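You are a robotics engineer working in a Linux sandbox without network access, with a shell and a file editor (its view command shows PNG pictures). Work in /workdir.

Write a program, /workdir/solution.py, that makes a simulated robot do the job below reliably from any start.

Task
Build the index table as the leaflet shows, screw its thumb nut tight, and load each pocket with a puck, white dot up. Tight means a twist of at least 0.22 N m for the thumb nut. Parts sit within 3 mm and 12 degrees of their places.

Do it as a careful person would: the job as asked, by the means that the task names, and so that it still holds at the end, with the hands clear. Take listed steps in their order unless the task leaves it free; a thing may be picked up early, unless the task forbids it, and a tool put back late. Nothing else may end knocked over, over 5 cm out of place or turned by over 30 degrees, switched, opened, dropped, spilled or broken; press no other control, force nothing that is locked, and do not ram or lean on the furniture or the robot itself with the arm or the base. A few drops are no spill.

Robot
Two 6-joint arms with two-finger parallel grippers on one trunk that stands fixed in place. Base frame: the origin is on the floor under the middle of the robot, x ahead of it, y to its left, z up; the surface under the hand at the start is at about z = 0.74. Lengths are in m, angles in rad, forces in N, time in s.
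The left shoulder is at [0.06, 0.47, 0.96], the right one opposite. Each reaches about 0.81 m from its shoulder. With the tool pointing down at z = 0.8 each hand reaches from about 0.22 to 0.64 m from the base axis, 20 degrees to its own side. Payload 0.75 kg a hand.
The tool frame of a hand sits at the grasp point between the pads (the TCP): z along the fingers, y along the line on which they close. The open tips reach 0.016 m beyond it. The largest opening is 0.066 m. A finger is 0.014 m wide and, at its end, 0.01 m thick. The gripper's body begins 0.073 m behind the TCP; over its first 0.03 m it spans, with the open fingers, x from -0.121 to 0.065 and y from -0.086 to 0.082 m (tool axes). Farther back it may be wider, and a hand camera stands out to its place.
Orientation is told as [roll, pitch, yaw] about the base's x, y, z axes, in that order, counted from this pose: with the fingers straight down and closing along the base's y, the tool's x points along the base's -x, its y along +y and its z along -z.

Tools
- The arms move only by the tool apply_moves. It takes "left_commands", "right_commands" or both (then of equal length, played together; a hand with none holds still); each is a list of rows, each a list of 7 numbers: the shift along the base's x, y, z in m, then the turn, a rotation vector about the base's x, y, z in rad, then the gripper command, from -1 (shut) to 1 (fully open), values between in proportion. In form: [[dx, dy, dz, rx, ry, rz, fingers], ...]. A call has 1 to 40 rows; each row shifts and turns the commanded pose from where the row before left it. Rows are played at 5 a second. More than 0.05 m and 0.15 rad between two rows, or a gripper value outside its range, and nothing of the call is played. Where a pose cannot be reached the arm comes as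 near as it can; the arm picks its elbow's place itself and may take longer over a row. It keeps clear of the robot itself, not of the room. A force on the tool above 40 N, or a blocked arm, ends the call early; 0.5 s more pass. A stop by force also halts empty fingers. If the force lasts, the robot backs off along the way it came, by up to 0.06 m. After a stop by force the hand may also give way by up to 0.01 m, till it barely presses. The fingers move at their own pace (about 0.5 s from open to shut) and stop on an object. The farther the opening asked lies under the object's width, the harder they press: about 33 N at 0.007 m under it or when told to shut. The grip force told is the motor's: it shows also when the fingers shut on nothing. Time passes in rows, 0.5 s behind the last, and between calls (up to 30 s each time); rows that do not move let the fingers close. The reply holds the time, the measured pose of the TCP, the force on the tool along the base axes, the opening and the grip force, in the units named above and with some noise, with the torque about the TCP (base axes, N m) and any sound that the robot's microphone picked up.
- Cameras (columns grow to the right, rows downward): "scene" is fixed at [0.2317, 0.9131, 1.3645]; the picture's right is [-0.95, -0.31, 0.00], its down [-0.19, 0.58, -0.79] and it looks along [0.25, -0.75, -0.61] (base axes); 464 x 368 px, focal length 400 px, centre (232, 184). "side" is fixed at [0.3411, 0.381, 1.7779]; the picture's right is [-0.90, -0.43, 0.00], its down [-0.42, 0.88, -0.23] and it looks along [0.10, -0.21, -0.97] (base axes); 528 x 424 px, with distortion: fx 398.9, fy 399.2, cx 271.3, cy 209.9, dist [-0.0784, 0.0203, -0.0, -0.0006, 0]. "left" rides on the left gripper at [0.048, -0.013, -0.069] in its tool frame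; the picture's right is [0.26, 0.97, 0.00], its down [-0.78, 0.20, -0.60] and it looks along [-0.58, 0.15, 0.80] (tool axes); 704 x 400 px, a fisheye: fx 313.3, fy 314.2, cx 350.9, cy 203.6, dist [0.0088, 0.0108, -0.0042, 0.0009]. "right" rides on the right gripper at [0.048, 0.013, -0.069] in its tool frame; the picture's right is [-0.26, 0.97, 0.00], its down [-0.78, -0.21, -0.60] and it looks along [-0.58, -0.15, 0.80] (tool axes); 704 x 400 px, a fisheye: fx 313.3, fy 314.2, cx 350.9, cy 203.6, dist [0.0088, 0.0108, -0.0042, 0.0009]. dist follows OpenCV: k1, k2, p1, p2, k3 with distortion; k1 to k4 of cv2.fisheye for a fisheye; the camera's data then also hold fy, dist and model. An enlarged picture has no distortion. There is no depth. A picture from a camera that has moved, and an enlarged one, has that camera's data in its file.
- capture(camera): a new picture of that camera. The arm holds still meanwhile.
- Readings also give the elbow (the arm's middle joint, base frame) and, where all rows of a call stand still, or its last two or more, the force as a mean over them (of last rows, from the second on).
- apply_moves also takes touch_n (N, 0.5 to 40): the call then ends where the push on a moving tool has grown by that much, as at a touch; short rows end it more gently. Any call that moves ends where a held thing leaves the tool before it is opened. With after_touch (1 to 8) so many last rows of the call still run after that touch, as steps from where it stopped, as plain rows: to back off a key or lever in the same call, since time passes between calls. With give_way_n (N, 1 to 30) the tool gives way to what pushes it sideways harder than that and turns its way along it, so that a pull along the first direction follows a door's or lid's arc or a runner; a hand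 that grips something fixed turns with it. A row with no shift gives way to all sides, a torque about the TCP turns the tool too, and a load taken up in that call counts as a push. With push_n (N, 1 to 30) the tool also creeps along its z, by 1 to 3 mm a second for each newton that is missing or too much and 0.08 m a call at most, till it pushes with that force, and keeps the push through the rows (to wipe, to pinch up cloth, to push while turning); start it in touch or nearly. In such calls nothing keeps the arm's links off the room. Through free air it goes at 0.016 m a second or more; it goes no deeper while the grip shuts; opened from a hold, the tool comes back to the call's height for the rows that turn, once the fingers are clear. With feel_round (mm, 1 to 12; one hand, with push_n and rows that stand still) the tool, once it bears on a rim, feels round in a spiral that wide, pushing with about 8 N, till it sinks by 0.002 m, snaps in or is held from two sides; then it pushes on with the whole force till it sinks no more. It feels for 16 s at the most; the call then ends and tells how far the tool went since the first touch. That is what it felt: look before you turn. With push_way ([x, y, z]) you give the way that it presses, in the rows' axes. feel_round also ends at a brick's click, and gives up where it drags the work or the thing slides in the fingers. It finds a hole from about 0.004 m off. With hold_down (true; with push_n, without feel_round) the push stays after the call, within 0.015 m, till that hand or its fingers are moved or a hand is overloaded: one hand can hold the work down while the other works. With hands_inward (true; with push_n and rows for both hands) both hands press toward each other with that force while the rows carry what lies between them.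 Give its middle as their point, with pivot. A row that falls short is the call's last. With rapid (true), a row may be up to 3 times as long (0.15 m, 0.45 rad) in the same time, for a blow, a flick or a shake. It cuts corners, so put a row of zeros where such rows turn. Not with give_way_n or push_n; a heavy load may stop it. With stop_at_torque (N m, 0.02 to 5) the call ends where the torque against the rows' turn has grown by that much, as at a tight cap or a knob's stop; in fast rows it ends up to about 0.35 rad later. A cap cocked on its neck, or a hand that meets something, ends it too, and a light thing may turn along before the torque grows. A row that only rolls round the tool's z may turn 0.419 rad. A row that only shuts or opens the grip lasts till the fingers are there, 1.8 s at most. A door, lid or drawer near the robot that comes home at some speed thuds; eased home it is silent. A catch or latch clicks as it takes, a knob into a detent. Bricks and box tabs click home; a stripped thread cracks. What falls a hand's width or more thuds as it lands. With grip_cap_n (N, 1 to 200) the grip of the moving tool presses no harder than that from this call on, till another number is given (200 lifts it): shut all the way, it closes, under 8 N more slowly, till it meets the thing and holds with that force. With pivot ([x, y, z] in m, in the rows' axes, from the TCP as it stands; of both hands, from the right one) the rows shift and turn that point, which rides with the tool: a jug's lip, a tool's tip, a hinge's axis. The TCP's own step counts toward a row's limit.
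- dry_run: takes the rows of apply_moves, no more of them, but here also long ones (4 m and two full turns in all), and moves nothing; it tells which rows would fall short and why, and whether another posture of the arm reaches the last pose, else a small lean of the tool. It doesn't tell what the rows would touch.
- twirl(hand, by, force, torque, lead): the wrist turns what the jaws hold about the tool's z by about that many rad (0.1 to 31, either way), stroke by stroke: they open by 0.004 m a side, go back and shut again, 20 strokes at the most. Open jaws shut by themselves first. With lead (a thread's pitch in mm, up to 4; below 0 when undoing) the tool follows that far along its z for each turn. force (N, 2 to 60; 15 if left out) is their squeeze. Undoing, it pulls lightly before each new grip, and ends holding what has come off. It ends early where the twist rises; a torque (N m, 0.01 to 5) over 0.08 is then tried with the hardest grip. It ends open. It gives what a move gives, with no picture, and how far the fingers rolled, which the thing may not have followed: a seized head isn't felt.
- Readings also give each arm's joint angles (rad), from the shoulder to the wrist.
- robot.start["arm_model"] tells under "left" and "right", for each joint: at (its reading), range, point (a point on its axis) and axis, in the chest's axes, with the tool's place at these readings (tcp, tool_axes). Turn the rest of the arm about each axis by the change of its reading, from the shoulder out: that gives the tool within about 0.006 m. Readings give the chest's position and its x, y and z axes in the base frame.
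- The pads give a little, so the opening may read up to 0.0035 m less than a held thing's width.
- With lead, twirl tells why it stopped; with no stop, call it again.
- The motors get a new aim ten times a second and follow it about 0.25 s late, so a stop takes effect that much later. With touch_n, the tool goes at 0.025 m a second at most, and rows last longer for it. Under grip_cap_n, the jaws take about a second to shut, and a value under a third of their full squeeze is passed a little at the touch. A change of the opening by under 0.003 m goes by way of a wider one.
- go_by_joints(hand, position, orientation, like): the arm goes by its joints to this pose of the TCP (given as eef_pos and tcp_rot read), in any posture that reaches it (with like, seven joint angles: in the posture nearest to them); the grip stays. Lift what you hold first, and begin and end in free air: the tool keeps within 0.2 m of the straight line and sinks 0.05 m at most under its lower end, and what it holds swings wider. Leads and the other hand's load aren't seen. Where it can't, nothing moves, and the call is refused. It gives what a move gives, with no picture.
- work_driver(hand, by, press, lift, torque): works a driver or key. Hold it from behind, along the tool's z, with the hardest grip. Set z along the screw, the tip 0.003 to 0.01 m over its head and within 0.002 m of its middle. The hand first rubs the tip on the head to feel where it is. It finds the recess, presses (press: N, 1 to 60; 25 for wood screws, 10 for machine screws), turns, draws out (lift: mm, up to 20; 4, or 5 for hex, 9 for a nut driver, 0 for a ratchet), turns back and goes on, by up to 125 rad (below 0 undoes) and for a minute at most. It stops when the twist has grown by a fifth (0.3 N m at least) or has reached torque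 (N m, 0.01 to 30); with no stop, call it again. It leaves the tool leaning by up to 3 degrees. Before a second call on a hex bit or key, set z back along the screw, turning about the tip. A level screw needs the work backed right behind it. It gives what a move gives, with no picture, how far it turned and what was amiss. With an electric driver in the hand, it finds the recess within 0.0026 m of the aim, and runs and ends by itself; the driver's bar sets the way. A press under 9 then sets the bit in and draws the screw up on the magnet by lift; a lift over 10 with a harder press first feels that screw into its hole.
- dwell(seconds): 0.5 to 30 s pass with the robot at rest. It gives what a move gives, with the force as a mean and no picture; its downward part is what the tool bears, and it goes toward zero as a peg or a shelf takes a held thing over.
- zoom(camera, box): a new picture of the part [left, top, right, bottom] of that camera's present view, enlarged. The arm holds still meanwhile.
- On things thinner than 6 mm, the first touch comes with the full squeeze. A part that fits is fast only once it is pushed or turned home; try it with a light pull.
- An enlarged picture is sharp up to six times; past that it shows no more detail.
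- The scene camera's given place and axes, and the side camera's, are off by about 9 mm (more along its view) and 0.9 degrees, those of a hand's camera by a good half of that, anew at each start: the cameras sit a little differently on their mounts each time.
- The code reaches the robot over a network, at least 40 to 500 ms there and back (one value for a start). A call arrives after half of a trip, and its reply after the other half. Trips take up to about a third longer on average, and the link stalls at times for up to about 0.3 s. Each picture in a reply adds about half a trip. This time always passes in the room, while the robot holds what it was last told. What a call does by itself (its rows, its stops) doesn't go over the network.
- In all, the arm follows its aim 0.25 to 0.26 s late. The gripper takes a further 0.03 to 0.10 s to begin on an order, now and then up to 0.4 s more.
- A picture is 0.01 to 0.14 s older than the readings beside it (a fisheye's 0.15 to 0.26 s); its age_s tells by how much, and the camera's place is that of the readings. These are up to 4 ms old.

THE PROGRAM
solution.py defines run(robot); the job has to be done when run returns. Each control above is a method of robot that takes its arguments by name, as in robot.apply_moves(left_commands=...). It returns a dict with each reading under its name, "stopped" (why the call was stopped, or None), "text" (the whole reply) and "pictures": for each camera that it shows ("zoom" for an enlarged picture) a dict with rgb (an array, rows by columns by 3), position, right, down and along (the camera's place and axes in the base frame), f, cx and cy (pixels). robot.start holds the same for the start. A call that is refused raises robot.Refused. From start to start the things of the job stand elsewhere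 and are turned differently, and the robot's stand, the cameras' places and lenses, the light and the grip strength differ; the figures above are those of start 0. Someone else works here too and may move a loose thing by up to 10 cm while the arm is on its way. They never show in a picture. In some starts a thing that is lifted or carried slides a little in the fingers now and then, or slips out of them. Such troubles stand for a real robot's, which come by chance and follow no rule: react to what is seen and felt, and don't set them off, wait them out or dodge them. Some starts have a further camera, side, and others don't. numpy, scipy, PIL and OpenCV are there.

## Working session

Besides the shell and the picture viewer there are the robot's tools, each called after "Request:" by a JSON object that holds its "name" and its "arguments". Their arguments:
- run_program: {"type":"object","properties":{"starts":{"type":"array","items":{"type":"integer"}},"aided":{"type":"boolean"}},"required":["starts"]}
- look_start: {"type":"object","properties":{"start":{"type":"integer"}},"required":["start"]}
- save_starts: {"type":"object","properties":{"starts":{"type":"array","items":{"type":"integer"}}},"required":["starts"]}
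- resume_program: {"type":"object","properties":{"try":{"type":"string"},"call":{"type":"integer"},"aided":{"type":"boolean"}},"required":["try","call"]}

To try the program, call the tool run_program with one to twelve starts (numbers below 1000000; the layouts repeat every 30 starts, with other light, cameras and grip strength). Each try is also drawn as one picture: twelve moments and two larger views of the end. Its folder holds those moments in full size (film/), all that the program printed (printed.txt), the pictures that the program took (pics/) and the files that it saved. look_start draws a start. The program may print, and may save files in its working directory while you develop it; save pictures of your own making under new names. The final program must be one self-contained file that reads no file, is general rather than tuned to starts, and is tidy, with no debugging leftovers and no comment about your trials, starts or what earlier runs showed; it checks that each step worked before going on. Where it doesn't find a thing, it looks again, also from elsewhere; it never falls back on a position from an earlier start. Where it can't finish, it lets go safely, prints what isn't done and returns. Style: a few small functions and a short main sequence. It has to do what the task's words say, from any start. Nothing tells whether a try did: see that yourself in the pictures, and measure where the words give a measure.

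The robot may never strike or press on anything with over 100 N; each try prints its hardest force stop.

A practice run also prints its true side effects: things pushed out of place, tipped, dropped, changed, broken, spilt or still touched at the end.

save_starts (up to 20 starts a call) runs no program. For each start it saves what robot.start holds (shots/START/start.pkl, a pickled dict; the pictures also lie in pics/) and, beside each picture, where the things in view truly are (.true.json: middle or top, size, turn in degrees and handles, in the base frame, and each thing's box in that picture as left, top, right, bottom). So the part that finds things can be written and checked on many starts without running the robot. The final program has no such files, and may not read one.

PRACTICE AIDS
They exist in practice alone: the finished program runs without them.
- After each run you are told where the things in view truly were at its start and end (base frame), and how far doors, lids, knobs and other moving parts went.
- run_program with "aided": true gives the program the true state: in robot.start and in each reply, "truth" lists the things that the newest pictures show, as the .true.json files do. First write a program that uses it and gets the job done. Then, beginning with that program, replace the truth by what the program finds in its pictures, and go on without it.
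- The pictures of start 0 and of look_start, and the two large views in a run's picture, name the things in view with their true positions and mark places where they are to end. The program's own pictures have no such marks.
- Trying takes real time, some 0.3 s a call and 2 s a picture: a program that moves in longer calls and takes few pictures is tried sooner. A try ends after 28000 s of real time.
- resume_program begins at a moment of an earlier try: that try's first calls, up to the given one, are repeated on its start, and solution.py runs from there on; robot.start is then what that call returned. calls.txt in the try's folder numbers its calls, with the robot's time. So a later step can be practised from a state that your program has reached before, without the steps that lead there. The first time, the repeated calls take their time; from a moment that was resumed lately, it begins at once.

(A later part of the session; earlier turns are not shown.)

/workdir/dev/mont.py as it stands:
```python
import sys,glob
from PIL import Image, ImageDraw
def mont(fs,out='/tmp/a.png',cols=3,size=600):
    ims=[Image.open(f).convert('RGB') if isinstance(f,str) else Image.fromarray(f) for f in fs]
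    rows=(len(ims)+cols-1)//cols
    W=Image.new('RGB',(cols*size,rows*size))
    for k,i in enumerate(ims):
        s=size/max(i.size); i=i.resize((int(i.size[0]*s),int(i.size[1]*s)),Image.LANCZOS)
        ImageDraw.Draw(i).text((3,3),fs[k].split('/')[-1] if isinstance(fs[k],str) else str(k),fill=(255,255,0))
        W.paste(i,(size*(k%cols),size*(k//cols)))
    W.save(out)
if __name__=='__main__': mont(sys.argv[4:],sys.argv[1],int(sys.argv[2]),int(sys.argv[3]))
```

```bash
cd /workdir; ls; wc -l src/*.py dev/*.py; cat dev/last.sh; cat solution.py; cat dev/hook.py; cat dev/off.py; ls runs; cat runs/011_start9/notes.txt | head -100
```

```text
dev
pics
runs
shots
solution.py
src
start0
  148 src/a_math.py
   76 src/b_shapes.py
  140 src/c_vision.py
  105 src/d_models.py
  158 src/e_arm.py
  110 src/f_finding.py
  114 src/g_calib.py
  121 src/h_cell.py
   81 src/i_survey.py
   60 dev/ex.py
  112 dev/geo.py
   25 dev/hook.py
   12 dev/mont.py
   22 dev/off.py
   13 dev/old.py
   12 dev/pfit.py
   21 dev/tomo.py
 1330 total
#!/bin/bash
# print the notes.txt of the newest run(s)
n=$(ls /workdir/runs | cut -d_ -f1 | sort -n | tail -1)
for d in /workdir/runs/${n}_*; do echo "== $d"; cat $d/notes.txt; done
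exec(open('/workdir/dev/hook.py').read())
import io, contextlib, traceback
def run(robot):
    robot=Spy(robot); cell=Cell(robot); t=time.time()
    with open('notes.txt','w') as f, contextlib.redirect_stdout(f):
        try:
            calibrate(cell); note('real',time.time()-t,cell.base[:3,3],yaw_of(cell.base))
            for a in cell.arms: print(a.offsets*1e3,difference(a.mount,a.given_mount)*1e3)
            survey(cell); note('real',time.time()-t,'retakes',RETAKES)
            for th in cell.things: print(th.kind.name,th.frame[:3,3],round(np.degrees(yaw_of(th.frame))),round(np.degrees(tilt_of(th.frame))))
        except Exception: print(traceback.format_exc())
        finally: dump(dict(base=cell.base,board=cell.board,things=[(t.kind.name,t.frame) for t in cell.things],cal=[(a.offsets,a.mount) for a in cell.arms]))
"""development wrapper: logs calls and views"""
import glob, pickle, sys, time
def note(*a): print('[%d]'%CALLS[0],*a)
for f in sorted(glob.glob('/workdir/src/[a-z]_*.py')): exec(compile(open(f).read(),f,'exec'))
np.set_printoptions(precision=4,suppress=True,linewidth=170)
LOG=[]; CALLS=[0]; TRUTH={}
class Spy:
    def __init__(s,robot): s.r=robot; s.start=robot.start; s.Refused=robot.Refused; s.time=0
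    def __getattr__(s,name):
        f=getattr(s.r,name)
        def call(**k):
            r=f(**k); CALLS[0]+=1; s.time=r.get('time_s',s.time); s.last=r
            if 'truth' in r: s.truth=r['truth']
            return r
        return call
_picture=Arm.picture
def picture(self,take,**o):
    n=CALLS[0]; v=_picture(self,take,**o)
    RETAKES[0]+=CALLS[0]-n-1
    v.call=CALLS[0]
    LOG.append(dict(call=CALLS[0],side=self.side,gap=self.gap,offsets=self.offsets.copy(),mount=self.mount.copy(),who=[sys._getframe(k).f_code.co_name for k in (2,3)],tag=TAG[0],lens={k:x for k,x in v.lens.items() if k!='rgb'},png=cv2.imencode('.png',v.rgb)[1]))
    return v
TAG=['']; RETAKES=[0]
Arm.picture=picture
def dump(extra=None): pickle.dump((LOG,extra),open('log.pkl','wb'))
"""offline helpers on top of the sources"""
import sys, glob, pickle, os, time
sys.path.insert(0,'/workdir/dev')
note=print
for f in sorted(glob.glob('/workdir/src/[a-z]_*.py')): exec(compile(open(f).read(),f,'exec'))
from mont import mont
np.set_printoptions(precision=4,suppress=True,linewidth=170)
def overlay(view,shape,frame_cam,im=None,col=(255,255,0),masked=True):
    im=view.rgb.copy() if im is None else im
    _,px,n=view.outline(shape,frame_cam,masked)
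    for u in px: cv2.circle(im,tuple((u*16).astype(int)),24,col,-1,cv2.LINE_AA,4)
    return im
class FakeArm:
    def __init__(s,side):
        g=1 if side=='left' else -1; s.side=side; s.sign=g
        s.shoulder=np.array([.06,.47*g,.96]); s.offsets=np.zeros(6); s.gap=.066
        s.given_mount=pose([.0477,-.0122*g,-.0698],Rotation.from_matrix([[.2562*g,-.7765,-.5755],[.9666,.206*g,.1525*g],[-.001,-.5955,.8034]]).as_matrix()); s.mount=s.given_mount.copy()
def entry_view(e,arm=None,**k):
    if arm is None: arm=FakeArm(e['side']); arm.offsets,arm.mount=e['offsets'],e['mount']
    arm.gap=e['gap']; v=View(arm,dict(e['lens'],rgb=cv2.imdecode(e['png'],1)),**k); v.tag=e['tag']; v.call=e['call']; v.who=e['who']; return v
def load(run):
    d=sorted(glob.glob(f'/workdir/runs/{run}*'))[-1]; return pickle.load(open(d+'/log.pkl','rb'))
001_start0
003_start0
004_start0
005_start0
006_start0
006_start30
007_start1
007_start7
008_start2
008_start9
009_start2
010_start2
011_start9
[51] calibrated [1.  0.8 1.4 1.3 1.3 1.8 1.  1.  1.9 1.1 1.2 0.7 0.8 1.9 1.3 1.  1.4 1.5 1.4]
[51] real 157.93719601631165 [0.5027 0.3135 0.74  ] -1.5677355356061564
[ 15.6509   4.1267  -4.5741 -47.2005  16.1595  33.739 ] [-5.9087  1.1375  5.1296  3.9764 -1.9061  1.2203]
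[  9.3998  10.2663  -6.4586 -37.8854  19.6913 -23.9134] [-7.1314 -4.0172  1.1219 -2.2213 -4.6388 -0.0526]
[54] inspect drive crank 0.87 [ 0.544  -0.1576  0.7383] 0.0
[55] inspect geneva cross 0.93 [0.4062 0.1211 0.7394] 0.0
[56] inspect clamp washer 0.54 [0.5163 0.3429 0.7453] 0.01
[57] inspect ball bearing 0.81 [0.4882 0.1542 0.7433] 0.31
[58] inspect thumb nut 0.74 [ 0.4012 -0.0478  0.742 ] 0.01
[59] inspect work puck 0.86 [0.6644 0.2834 0.7379] 0.0
[60] inspect spacer sleeve 0.85 [0.4003 0.2709 0.7388] 0.0
[61] inspect work puck 0.87 [0.3977 0.392  0.7427] 0.0
[62] inspect spacer sleeve 0.34 [0.4979 0.2555 0.7383] 0.0
[63] inspect thumb nut 0.16 [0.2387 0.0359 0.7411] 0.0
[64] board 0.56 [0.5279 0.13   0.7398] 2.1582095219699107
[67] inspect spacer sleeve 0.48 [0.6044 0.0169 0.7491] 0.01
[68] inspect thumb nut 0.49 [0.4823 0.1348 0.7485] 0.0
[69] inspect thumb nut 0.68 [0.4064 0.3641 0.7523] 0.5
[70] inspect work puck 0.02 [0.4569 0.2025 0.7545] 0.0
[73] inspect thumb nut 0.39 [0.4939 0.248  0.7391] 0.0
[74] inspect spacer sleeve 0.4 [0.6055 0.0172 0.7459] 0.01
[75] inspect spacer sleeve 0.28 [0.5286 0.1135 0.7491] 0.0
[76] inspect spacer sleeve 0.22 [0.5598 0.2615 0.7388] 0.0
[77] inspect work puck 0.08 [0.5574 0.0688 0.7385] 0.0
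[78] inspect spacer sleeve 0.47 [0.4847 0.1734 0.7525] 0.28
[83] inspect thumb nut 0.28 [0.6216 0.0345 0.7497] 0.0
[84] inspect thumb nut 0.07 [ 0.6194 -0.0529  0.7402] 0.0
[85] inspect spacer sleeve 0.55 [0.607  0.0133 0.7465] 0.0
[86] inspect work puck 0 [0.5702 0.074  0.74  ] 0.0
[90] inspect index disc 0.25 [0.6108 0.5705 0.7411] 0.0
[91] inspect spacer sleeve 0.58 [0.5712 0.068  0.7424] 0.49
[92] inspect spacer sleeve 0.29 [0.5692 0.2565 0.7579] 0.0
[93] inspect thumb nut 0.02 [ 0.5286 -0.1338  0.7413] 0.0
[94] inspect spacer sleeve 0.33 [0.5307 0.1327 0.7426] 0.0
[98] inspect index disc 0.36 [0.5655 0.6038 0.7378] 0.2
[99] inspect spacer sleeve 0.54 [0.6113 0.0125 0.7447] 0.0
[100] inspect spacer sleeve 0.22 [0.2416 0.099  0.7373] 0.01
[101] inspect work puck 0 [ 0.2402 -0.094   0.74  ] 0.0
[102] inspect work puck 0 [ 0.2402 -0.0205  0.74  ] 0.0
[106] inspect index disc 0.94 [0.5776 0.6271 0.7418] 0.0
[107] inspect work puck 0.89 [0.3813 0.5289 0.7393] 0.0
[108] inspect thumb nut 0.09 [0.2423 0.6692 0.7543] 0.0
[109] inspect work puck 0 [0.2402 0.7685 0.74  ] 0.0
[110] inspect work puck 0 [0.2387 0.734  0.74  ] 0.0
[111] inspect thumb nut 0.52 [0.5972 0.27   0.7397] 0.0
[115] inspect spacer sleeve 0.55 [0.5879 0.2638 0.7421] 0.47
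[121] inspect work puck 0.06 [0.5167 0.2531 0.7387] 0.0
[124] inspect thumb nut 0.23 [0.236  0.0538 0.7265] 0.01
[127] inspect spacer sleeve 0.5 [0.6052 0.0165 0.7511] 0.0
[130] inspect thumb nut 0.39 [0.4885 0.153  0.7345] 0.02
[133] inspect work puck 0.02 [0.4673 0.1901 0.7486] 0.01
[136] inspect work puck 0.06 [0.494  0.2538 0.7543] 0.0
[139] inspect spacer sleeve 0.49 [0.6052 0.0166 0.7512] 0.0
[142] inspect spacer sleeve 0.1 [0.5346 0.1277 0.7276] 0.0
[145] inspect spacer sleeve 0.28 [0.5669 0.2571 0.7431] 0.0
[148] inspect thumb nut 0.06 [0.5544 0.0718 0.7488] 0.0
[151] inspect spacer sleeve 0.05 [0.4837 0.1611 0.7507] 0.0
[154] inspect spacer sleeve 0.44 [0.6037 0.0177 0.7457] 0.23
[157] inspect work puck 0 [ 0.6257 -0.0535  0.74  ] 0.0
[160] inspect work puck 0.03 [0.5669 0.0671 0.7335] 0.0
[163] inspect spacer sleeve 0.29 [0.5743 0.2561 0.7488] 0.0
[166] inspect work puck 0 [ 0.5237 -0.136   0.74  ] 0.0
[170] inspect work puck 0.01 [0.5316 0.1228 0.7318] 0.0
[172] inspect thumb nut 0.23 [0.2343 0.0809 0.7293] 0.01
[175] inspect thumb nut 0.24 [ 0.2338 -0.0921  0.7263] 0.01
[177] inspect thumb nut 0.22 [ 0.2345 -0.0334  0.7242] 0.01
[181] inspect thumb nut 0.05 [0.232  0.6628 0.7414] 0.0
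[184] inspect work puck 0.01 [0.2295 0.7883 0.7579] 0.0
[187] inspect work puck 0.02 [0.2568 0.7399 0.7396] 0.0
[191] inspect spacer sleeve 0.5 [0.6123 0.0152 0.7435] 0.22
[192] inspect work puck 0 [ 0.2402 -0.2425  0.74  ] 0.0
[193] inspect thumb nut 0.1 [ 0.239  -0.0563  0.7533] 0.0
[197] inspect spacer sleeve 0.39 [0.6068 0.0161 0.7479] 0.0
[198] inspect thumb nut 0.44 [0.5882 0.2637 0.7278] 0.63
[199] inspect thumb nut 0.48 [0.4023 0.371  0.7491] 0.0
[200] inspect work puck 0.28 [0.5094 0.2496 0.7558] 0.0
[201] inspect thumb nut 0.42 [0.4856 0.1511 0.7457] 0.01
[205] inspect spacer sleeve 0.32 [0.5723 0.2577 0.7424] 0.0
[206] inspect spacer sleeve 0.36 [0.5658 0.0749 0.7468] 0.0
[207] inspect spacer sleeve 0.6 [0.6052 0.0171 0.7519] 0.0
[208] inspect spacer sleeve 0.49 [0.6019 0.0209 0.7521] 0.43
[209] inspect spacer sleeve 0.29 [0.5412 0.2513 0.7554] 0.0
[213] inspect thumb nut 0.35 [0.5939 0.2508 0.7403] 0.0
[217] inspect spacer sleeve 0.53 [0.605  0.0191 0.7524] 0.0
[218] inspect spacer sleeve 0.25 [0.5946 0.2534 0.7409] 0.0
[219] inspect spacer sleeve 0.41 [0.5637 0.085  0.7512] 0.0
[220] inspect work puck 0.15 [ 0.621  -0.0366  0.739 ] 0.0
[224] inspect thumb nut 0.13 [0.238  0.433  0.7526] 0.0
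[228] inspect work puck 0 [0.2387 0.6485 0.74  ] 0.0
[229] inspect work puck 0 [0.2402 0.7685 0.74  ] 0.0
[230] inspect work puck 0 [0.2387 0.6725 0.74  ] 0.0
[231] inspect work puck 0 [0.2387 0.722  0.74  ] 0.0
[232] inspect work puck 0 [0.2387 0.695  0.74  ] 0.0
[235] inspect work puck 0 [0.2447 0.7055 0.74  ] 0.0
[236] inspect work puck 0 [0.2447 0.77   0.74  ] 0.0
[242] inspect spacer sleeve 0.19 [0.6053 0.0167 0.7511] 0.0
[245] inspect spacer sleeve 0.22 [ 0.2366 -0.2312  0.7365] 0.0
[247] inspect thumb nut 0.21 [ 0.227  -0.0628  0.7328] 0.0
[249] inspect spacer sleeve 0.44 [0.6051 0.0169 0.7492] 0.0
[252] inspect spacer sleeve 0.26 [0.574  0.2551 0.7391] 0.0
```

```bash
cd /workdir; cat src/a_math.py src/b_shapes.py src/c_vision.py
```

```text
"""Builds the index table, tightens its thumb nut and loads its four pockets.

Each arm first calibrates itself and its hand camera on the table's base. Parts are found by colour,
measured by fitting their edges in enlarged pictures, and measured again in the hand and in place.
"""
import itertools
from dataclasses import dataclass

import cv2
import numpy as np
from scipy.optimize import least_squares
from scipy.spatial.transform import Rotation

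TABLE = 0.74
UP = np.array([0.0, 0.0, 1.0])
TURN = 2 * np.pi


class Trouble(Exception):
    """A step that did not work."""


# ---------------------------------------------------------------- poses

def rotation(vector):
    return cv2.Rodrigues(np.array(vector, float))[0]


def rotvec(matrix):
    return Rotation.from_matrix(matrix[:3, :3]).as_rotvec()


def pose(position=(0, 0, 0), matrix=np.eye(3)):
    result = np.eye(4)
    result[:3, :3], result[:3, 3] = matrix[:3, :3], position
    return result


def spin(angle):
    return pose(matrix=rotation([0, 0, angle]))


def pitch(angle):
    return pose(matrix=rotation([0, angle, 0]))


def upright(x, y, z, yaw=0.0):
    return pose((x, y, z), spin(yaw))


def raised(frame, height):
    return pose(height * UP) @ frame


def nudged(frame, step):
    """The frame shifted by step[:3] and turned about its own origin by step[3:]."""
    return pose(frame[:3, 3] + step[:3], rotation(step[3:]) @ frame[:3, :3])


def difference(frame, other):
    """The step that nudges other onto frame."""
    return np.r_[frame[:3, 3] - other[:3, 3], rotvec(frame[:3, :3] @ other[:3, :3].T)]


def inverse(frame):
    return pose(-frame[:3, 3] @ frame[:3, :3], frame[:3, :3].T)


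def apply(frame, points):
    return np.asarray(points, float) @ frame[:3, :3].T + frame[:3, 3]


def length(vector):
    return np.linalg.norm(vector, axis=-1)


def unit(vector):
    return vector / (length(vector)[..., None] + 1e-12)


def wrap(angle, period=TURN):
    return (angle + period / 2) % period - period / 2


def yaw_of(frame):
    """The turn about the vertical that is left when the frame's tilt is taken out."""
    return np.arctan2(frame[1, 0] - frame[0, 1], frame[0, 0] + frame[1, 1])


def tilt_of(frame):
    return np.arccos(np.clip(frame[2, 2], -1, 1))


def apart(frame, other):
    return length(frame[:2, 3] - other[:2, 3])


def facing(azimuth, lean):
    """Tool orientation: fingers down, leaning toward the azimuth, closing on a level line."""
    return spin(azimuth) @ pitch(np.pi - lean)


def swung(swing, azimuth):
    """Tool orientation: fingers down at that azimuth, then turned by a level rotation vector."""
    return pose(matrix=rotation(swing)) @ facing(azimuth, 0)


# ---------------------------------------------------------------- kinematics

ELBOW, FOREARM, HAND = np.array([0.05955, 0, 0.3]), 0.3, 0.1997
UPPER_ARM, CROOK = length(ELBOW), np.arctan2(ELBOW[0], ELBOW[2])
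LOWEST = np.array([-2.9, -1.7, 0.1, -2.9, 0.15, -2.95])
HIGHEST = np.array([2.9, 1.2, 3.0, 2.9, 2.15, 2.95])


def links(shoulder, q):
    """The frames of the six joints and of the tool."""
    steps = [pose(shoulder, spin(q[0])), pitch(q[1]), pose(ELBOW, pitch(q[2])),
             pose(FOREARM * UP, spin(q[3])), pitch(q[4]), spin(q[5]), pose(HAND * UP)]
    return list(itertools.accumulate(steps, np.matmul))


def forward(shoulder, q):
    return links(shoulder, q)[-1]


def jacobian(shoulder, q, point):
    frames = links(shoulder, q)[:6]
    axes = np.array([frame[:3, k] for frame, k in zip(frames, (2, 1, 1, 2, 1, 2))])
    return np.vstack([np.cross(axes, [point - frame[:3, 3] for frame in frames]).T, axes.T])


def wrist_of(tool):
    return tool[:3, 3] - HAND * tool[:3, 2]


def backward(shoulder, tool):
    """Joint angles for a tool pose, elbow up; the arm is stretched where the pose is too far."""
    x, y, z = wrist_of(tool) - shoulder
    reach = np.hypot(x, y)
    cosine = (reach ** 2 + z ** 2 - UPPER_ARM ** 2 - FOREARM ** 2) / (2 * UPPER_ARM * FOREARM)
    bend = np.arccos(np.clip(cosine, -1, 1))
    waist = np.arctan2(y, x)
    upper = np.arctan2(reach, z) - np.arctan2(FOREARM * np.sin(bend), UPPER_ARM + FOREARM * np.cos(bend))
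    w = (spin(waist) @ pitch(upper + bend))[:3, :3].T @ tool[:3, :3]
    return np.array([waist, upper - CROOK, bend + CROOK, np.arctan2(w[1, 2], w[0, 2]),
                     np.arccos(np.clip(w[2, 2], -1, 1)), np.arctan2(w[2, 1], -w[2, 0])])


# ---------------------------------------------------------------- shapes
# An edge is a row of nine numbers: a point, its tangent, and a direction from which it can be seen.

TOP, OUTSIDE, INSIDE, BEVEL = (0, 1), (1, 0), (-1, 0), (1, 1)


def curve(points, z, seen=TOP):
    """Edges along a level line of points that runs anticlockwise round the material."""
    points = np.asarray(points, float)
    middle, along = (points[1:] + points[:-1]) / 2, unit(np.diff(points, axis=0))
    one = np.ones(len(middle))
    return np.c_[middle, z * one, along, 0 * one, seen[0] * along[:, 1], -seen[0] * along[:, 0], seen[1] * one]


def arc(radius, centre=(0, 0), start=0.0, end=TURN, count=48):
    angles = np.linspace(start, end, count + 1)
    return np.add(centre, radius * np.c_[np.cos(angles), np.sin(angles)])


def ring(radius, z, seen=TOP, centre=(0, 0), count=48):
    return curve(arc(radius, centre, count=count), z, seen)


def path(corners, step=0.002):
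    corners = np.array(corners, float)
    sides = [np.linspace(a, b, int(length(b - a) / step) + 1, endpoint=False) for a, b in zip(corners, corners[1:])]
    return np.vstack(sides + [corners[-1]])


def rings(*profile):
    """Rings for (radius, z) or (radius, z, seen) in millimetres."""
    return np.vstack([ring(r / 1000, z / 1000, *seen, count=int(np.clip(3 * r, 20, 72))) for r, z, *seen in profile])


def box(x0, x1, y0, y1, z, seen=TOP, step=0.002):
    return curve(path([(x0, y0), (x1, y0), (x1, y1), (x0, y1), (x0, y0)], step), z, seen)


def riser(x, y, z0, z1, seen=UP, step=0.002):
    heights = np.arange(z0 + step / 2, z1, step)
    return np.array([[x, y, z, 0, 0, 1, *seen] for z in heights]).reshape(-1, 9)


def placed(frame, edges):
    return np.c_[apply(frame, edges[:, :3]), edges[:, 3:6] @ frame[:3, :3].T, edges[:, 6:] @ frame[:3, :3].T]


def fourfold(*edges):
    return np.vstack([placed(spin(k * TURN / 4), np.vstack(edges)) for k in range(4)])


class Shape:
    """Fixed edges and upright cylinders (x, y, radius, bottom, top); cores hide edges but have no outline."""

    def __init__(self, edges, cylinders=(), cores=()):
        self.edges, self.cylinders, self.solids = np.vstack(edges), cylinders, [*cylinders, *cores]

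    def seen_from(self, eye):
        edges = [self.edges]
        for x, y, radius, bottom, top in self.cylinders:
            away = eye[:2] - (x, y)
            half = np.arccos(min(radius / length(away), 1))
            for angle in np.arctan2(away[1], away[0]) + np.array([-half, half]) if half else ():
                edges.append(riser(x + radius * np.cos(angle), y + radius * np.sin(angle), bottom, top))
        edges = np.vstack(edges)
        sight = eye - edges[:, :3]
        seen = (unit(sight) * edges[:, 6:]).sum(1) > 0.05
        for x, y, radius, bottom, top in self.solids:
            offset = edges[:, :2] - (x, y)
            nearest = -(offset * sight[:, :2]).sum(1) / (length(sight[:, :2]) ** 2 + 1e-12)
            enters, leaves = (np.maximum(z - edges[:, 2], 0) / np.maximum(sight[:, 2], 1e-6) for z in (bottom, top))
            nearest = np.clip(nearest, enters, leaves)
            seen &= (leaves < 1e-4) | (length(offset + nearest[:, None] * sight[:, :2]) > radius - 3e-4)
        return edges[seen]


# ---------------------------------------------------------------- pictures

FINGER = np.array([(-0.0018, 0, 0.0151), (0.008, 0, 0.0151), (-0.0018, 0.002, 0.0151), (0.008, 0.002, 0.0151),
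                   (-0.027, 0.007, -0.055), (0.022, 0.007, -0.055), (-0.027, 0.032, -0.055), (0.022, 0.032, -0.055)])


def project(lens, points):
    """Pixels of points that are given in the camera's frame."""
    if lens.get('model') == 'fisheye':
        angle = np.arctan2(length(points[..., :2]), points[..., 2])
        angle = angle * np.polyval([*lens['dist'][::-1], 1], np.minimum(angle, 1.5) ** 2)
        flat = unit(points[..., :2]) * angle[..., None]
    else:
        flat = points[..., :2] / np.maximum(points[..., 2:], 1e-3)
    return flat * [lens['f'], lens.get('fy', lens['f'])] + [lens['cx'], lens['cy']]


class View:
    """A picture from a hand's camera, with the arm's joint angles and opening at that moment."""

    def __init__(self, arm, picture, with_fingers=False):
        self.arm, self.gap, self.lens, self.rgb = arm, arm.gap, picture, picture['rgb']
        self.focus = np.array([picture['f'], picture.get('fy', picture['f'])])
        self.centre = np.array([picture['cx'], picture['cy']])
        axes = Rotation.from_matrix(np.c_[picture['right'], picture['down'], picture['along']]).as_matrix()
        self.joints = backward(arm.shoulder, pose(picture['position'], axes) @ inverse(arm.given_mount))
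        smooth = cv2.GaussianBlur(self.rgb.astype(np.float32), (0, 0), 1.1)
        total = smooth.sum(2, keepdims=True) + 45
        self.features = np.concatenate([np.log(total), 1.5 * smooth / total], 2)
        self.free = np.ones(total.shape[:2], np.uint8) if with_fingers else self.beside_fingers()

    def tool(self):
        return forward(self.arm.shoulder, self.joints + self.arm.offsets)

    def camera(self):
        return self.tool() @ self.arm.mount

    def project(self, points):
        return project(self.lens, points)

    def beside_fingers(self, margin=0.0006):
        """Ones where the picture is not hidden by the fingers."""
        free = np.ones(self.rgb.shape[:2], np.uint8)
        corners = np.vstack([FINGER + margin * np.array(s) for s in itertools.product((-1, 1), repeat=3)])
        if self.lens.get('model') == 'fisheye':
            rows, columns = np.indices(free.shape)
            free[np.hypot(columns - self.centre[0], rows - self.centre[1]) > 1.05 * self.focus[0]] = 0
        for side in (-1, 1):
            points = apply(inverse(self.arm.mount), (corners + [0, self.gap / 2, 0]) * [1, side, 1])
            pixels = self.project(points)
            cv2.fillConvexPoly(free, cv2.convexHull(np.clip(pixels, -3e4, 3e4).astype(np.int32)), 0)
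        return free

    def sample(self, image, pixels):
        pixels = np.atleast_2d(np.clip(pixels, -9, 9999)).astype(np.float32)
        return cv2.remap(image, pixels[..., 0], pixels[..., 1], cv2.INTER_LINEAR)

    def outline(self, shape, frame, masked=True):
        """Where the shape's edges lie in the picture: points (camera frame), pixels and normals."""
        edges = placed(frame, shape.seen_from(inverse(frame)[:3, 3]))
        pixels = self.project(edges[:, :3])
        normals = unit(self.project(edges[:, :3] + 1e-5 * edges[:, 3:6]) - pixels)[:, ::-1] * [1, -1]
        keep = ((pixels > 4) & (pixels < np.array(self.free.shape[::-1]) - 5)).all(1)
        if masked and keep.any():
            keep &= self.sample(self.free, pixels[None])[0] > 0
        return edges[keep, :3], pixels[keep], normals[keep]

    def edge_offsets(self, pixels, normals, reach):
        """Edges along each normal: their distances and steepnesses."""
        steps = np.arange(-reach - 2, reach + 2.5)
        along = normals[:, None, ::-1] * [1, -1]
        line = pixels[:, None] + steps[None, :, None] * normals[:, None]
        profile = sum(self.sample(self.features, line + k * along) for k in (-1.5, 0, 1.5)) / 3
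        slope = length(profile[:, 2:] - profile[:, :-2]) / 2
        before, here, after = slope[:, :-2], slope[:, 1:-1], slope[:, 2:]
        peak = (here >= before) & (here > after)
        shift = np.where(peak, 0.5 * (before - after) / np.minimum(before - 2 * here + after, -1e-9), 0)
        return steps[2:-2] + shift, peak * here

    def directions(self, shrink):
        """A small picture of edge directions, as doubled angles."""
        small = cv2.resize(self.features, None, fx=1 / shrink, fy=1 / shrink, interpolation=cv2.INTER_AREA)
        field = ((cv2.Sobel(small, -1, 1, 0) + 1j * cv2.Sobel(small, -1, 0, 1)) ** 2).sum(2) / 64
        field *= cv2.resize(cv2.erode(self.free, np.ones((9, 9))), field.shape[::-1]) / (abs(field) + 0.03 ** 2)
        return cv2.GaussianBlur(np.dstack([field.real, field.imag]).astype(np.float32), (0, 0), 0.8)


def slide(view, shape, frames, reach, shrink=4):
    """Slides each frame (camera frame) across the picture to where its edges fit best; the best first."""
    margin = int(reach * view.focus[0] / length(frames[0][:3, 3]) / shrink) + 1
    field = view.directions(shrink)
    padded = cv2.copyMakeBorder(field, margin, margin, margin, margin, cv2.BORDER_CONSTANT)
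    results = []
    for frame in frames:
        _, pixels, normals = view.outline(shape, frame, masked=False)
        if len(pixels) < 10:
            continue
        template = np.zeros_like(field)
        columns, rows = np.minimum((pixels / shrink).astype(int), np.array(field.shape[1::-1]) - 1).T
        np.add.at(template, (rows, columns), np.c_[normals[:, 0] ** 2 - normals[:, 1] ** 2, 2 * normals.prod(1)])
        _, score, _, best = cv2.minMaxLoc(cv2.matchTemplate(padded, template, cv2.TM_CCORR))
        middle = np.median(pixels, 0) - view.centre
        old, new = (unit(np.r_[p / view.focus, 1]) for p in (middle, middle + shrink * (np.array(best) - margin)))
        results.append((score / len(pixels), pose(matrix=rotation(np.cross(old, new))) @ frame))
    return [frame for _, frame in sorted(results, key=lambda result: -result[0])]


def edge_pull(view, camera, shape, frame, width, masked=True):
    """How the picture's edges pull on the frame: weighted normal equations, and each edge's match."""
    points, pixels, normals = view.outline(shape, inverse(camera) @ frame, masked)
    if len(points) < 8:
        return np.zeros((6, 6)), np.zeros(6), np.zeros(8)
    offsets, steepness = view.edge_offsets(pixels, normals, int(3 * width) + 1)
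    nearness = np.exp(-0.5 * (offsets / width) ** 2)
    likely = nearness * steepness ** 2 / (steepness ** 2 + 0.06 ** 2)
    target = offsets[np.arange(len(points)), likely.argmax(1)]
    weight = likely.max(1) / (likely.max(1) + 0.1) / (1 + width) ** 2 * min(1, 100 / len(points))
    match = (nearness * steepness ** 2 / (steepness ** 2 + 0.012 ** 2)).max(1)
    push = normals * view.focus / points[:, 2:]
    push = np.c_[push, -(push * points[:, :2]).sum(1) / points[:, 2]] @ camera[:3, :3].T
    slopes = np.c_[push, np.cross(apply(camera, points) - frame[:3, 3], push)]
    return slopes.T @ (slopes * weight[:, None]), slopes.T @ (weight * target), match


def refine(sights, shape, frame, prior, spread, widths=(6, 4, 3, 2, 1.5), masked=True, pivot=(0, 0, 0)):
    """Fits a frame to the edges in (view, camera pose) pairs; returns it, its match and its information.

    The spread tells how far the pivot, a point of the shape, may shift and turn from the prior.
    """
    lever = np.eye(6)
    lever[:3, 3:] = np.cross(np.eye(3), prior[:3, :3] @ pivot).T
    stiffness = lever.T @ np.diag(1 / np.square(spread)) @ lever
    for width in np.repeat(widths, 3):
        pulls = [edge_pull(view, camera, shape, frame, width, masked) for view, camera in sights]
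        information = sum(pull[0] for pull in pulls)
        force = sum(pull[1] for pull in pulls) + stiffness @ difference(prior, frame)
        frame = nudged(frame, np.linalg.solve(information + stiffness, force))
    return frame, np.concatenate([pull[2] for pull in pulls]).mean(), information
```

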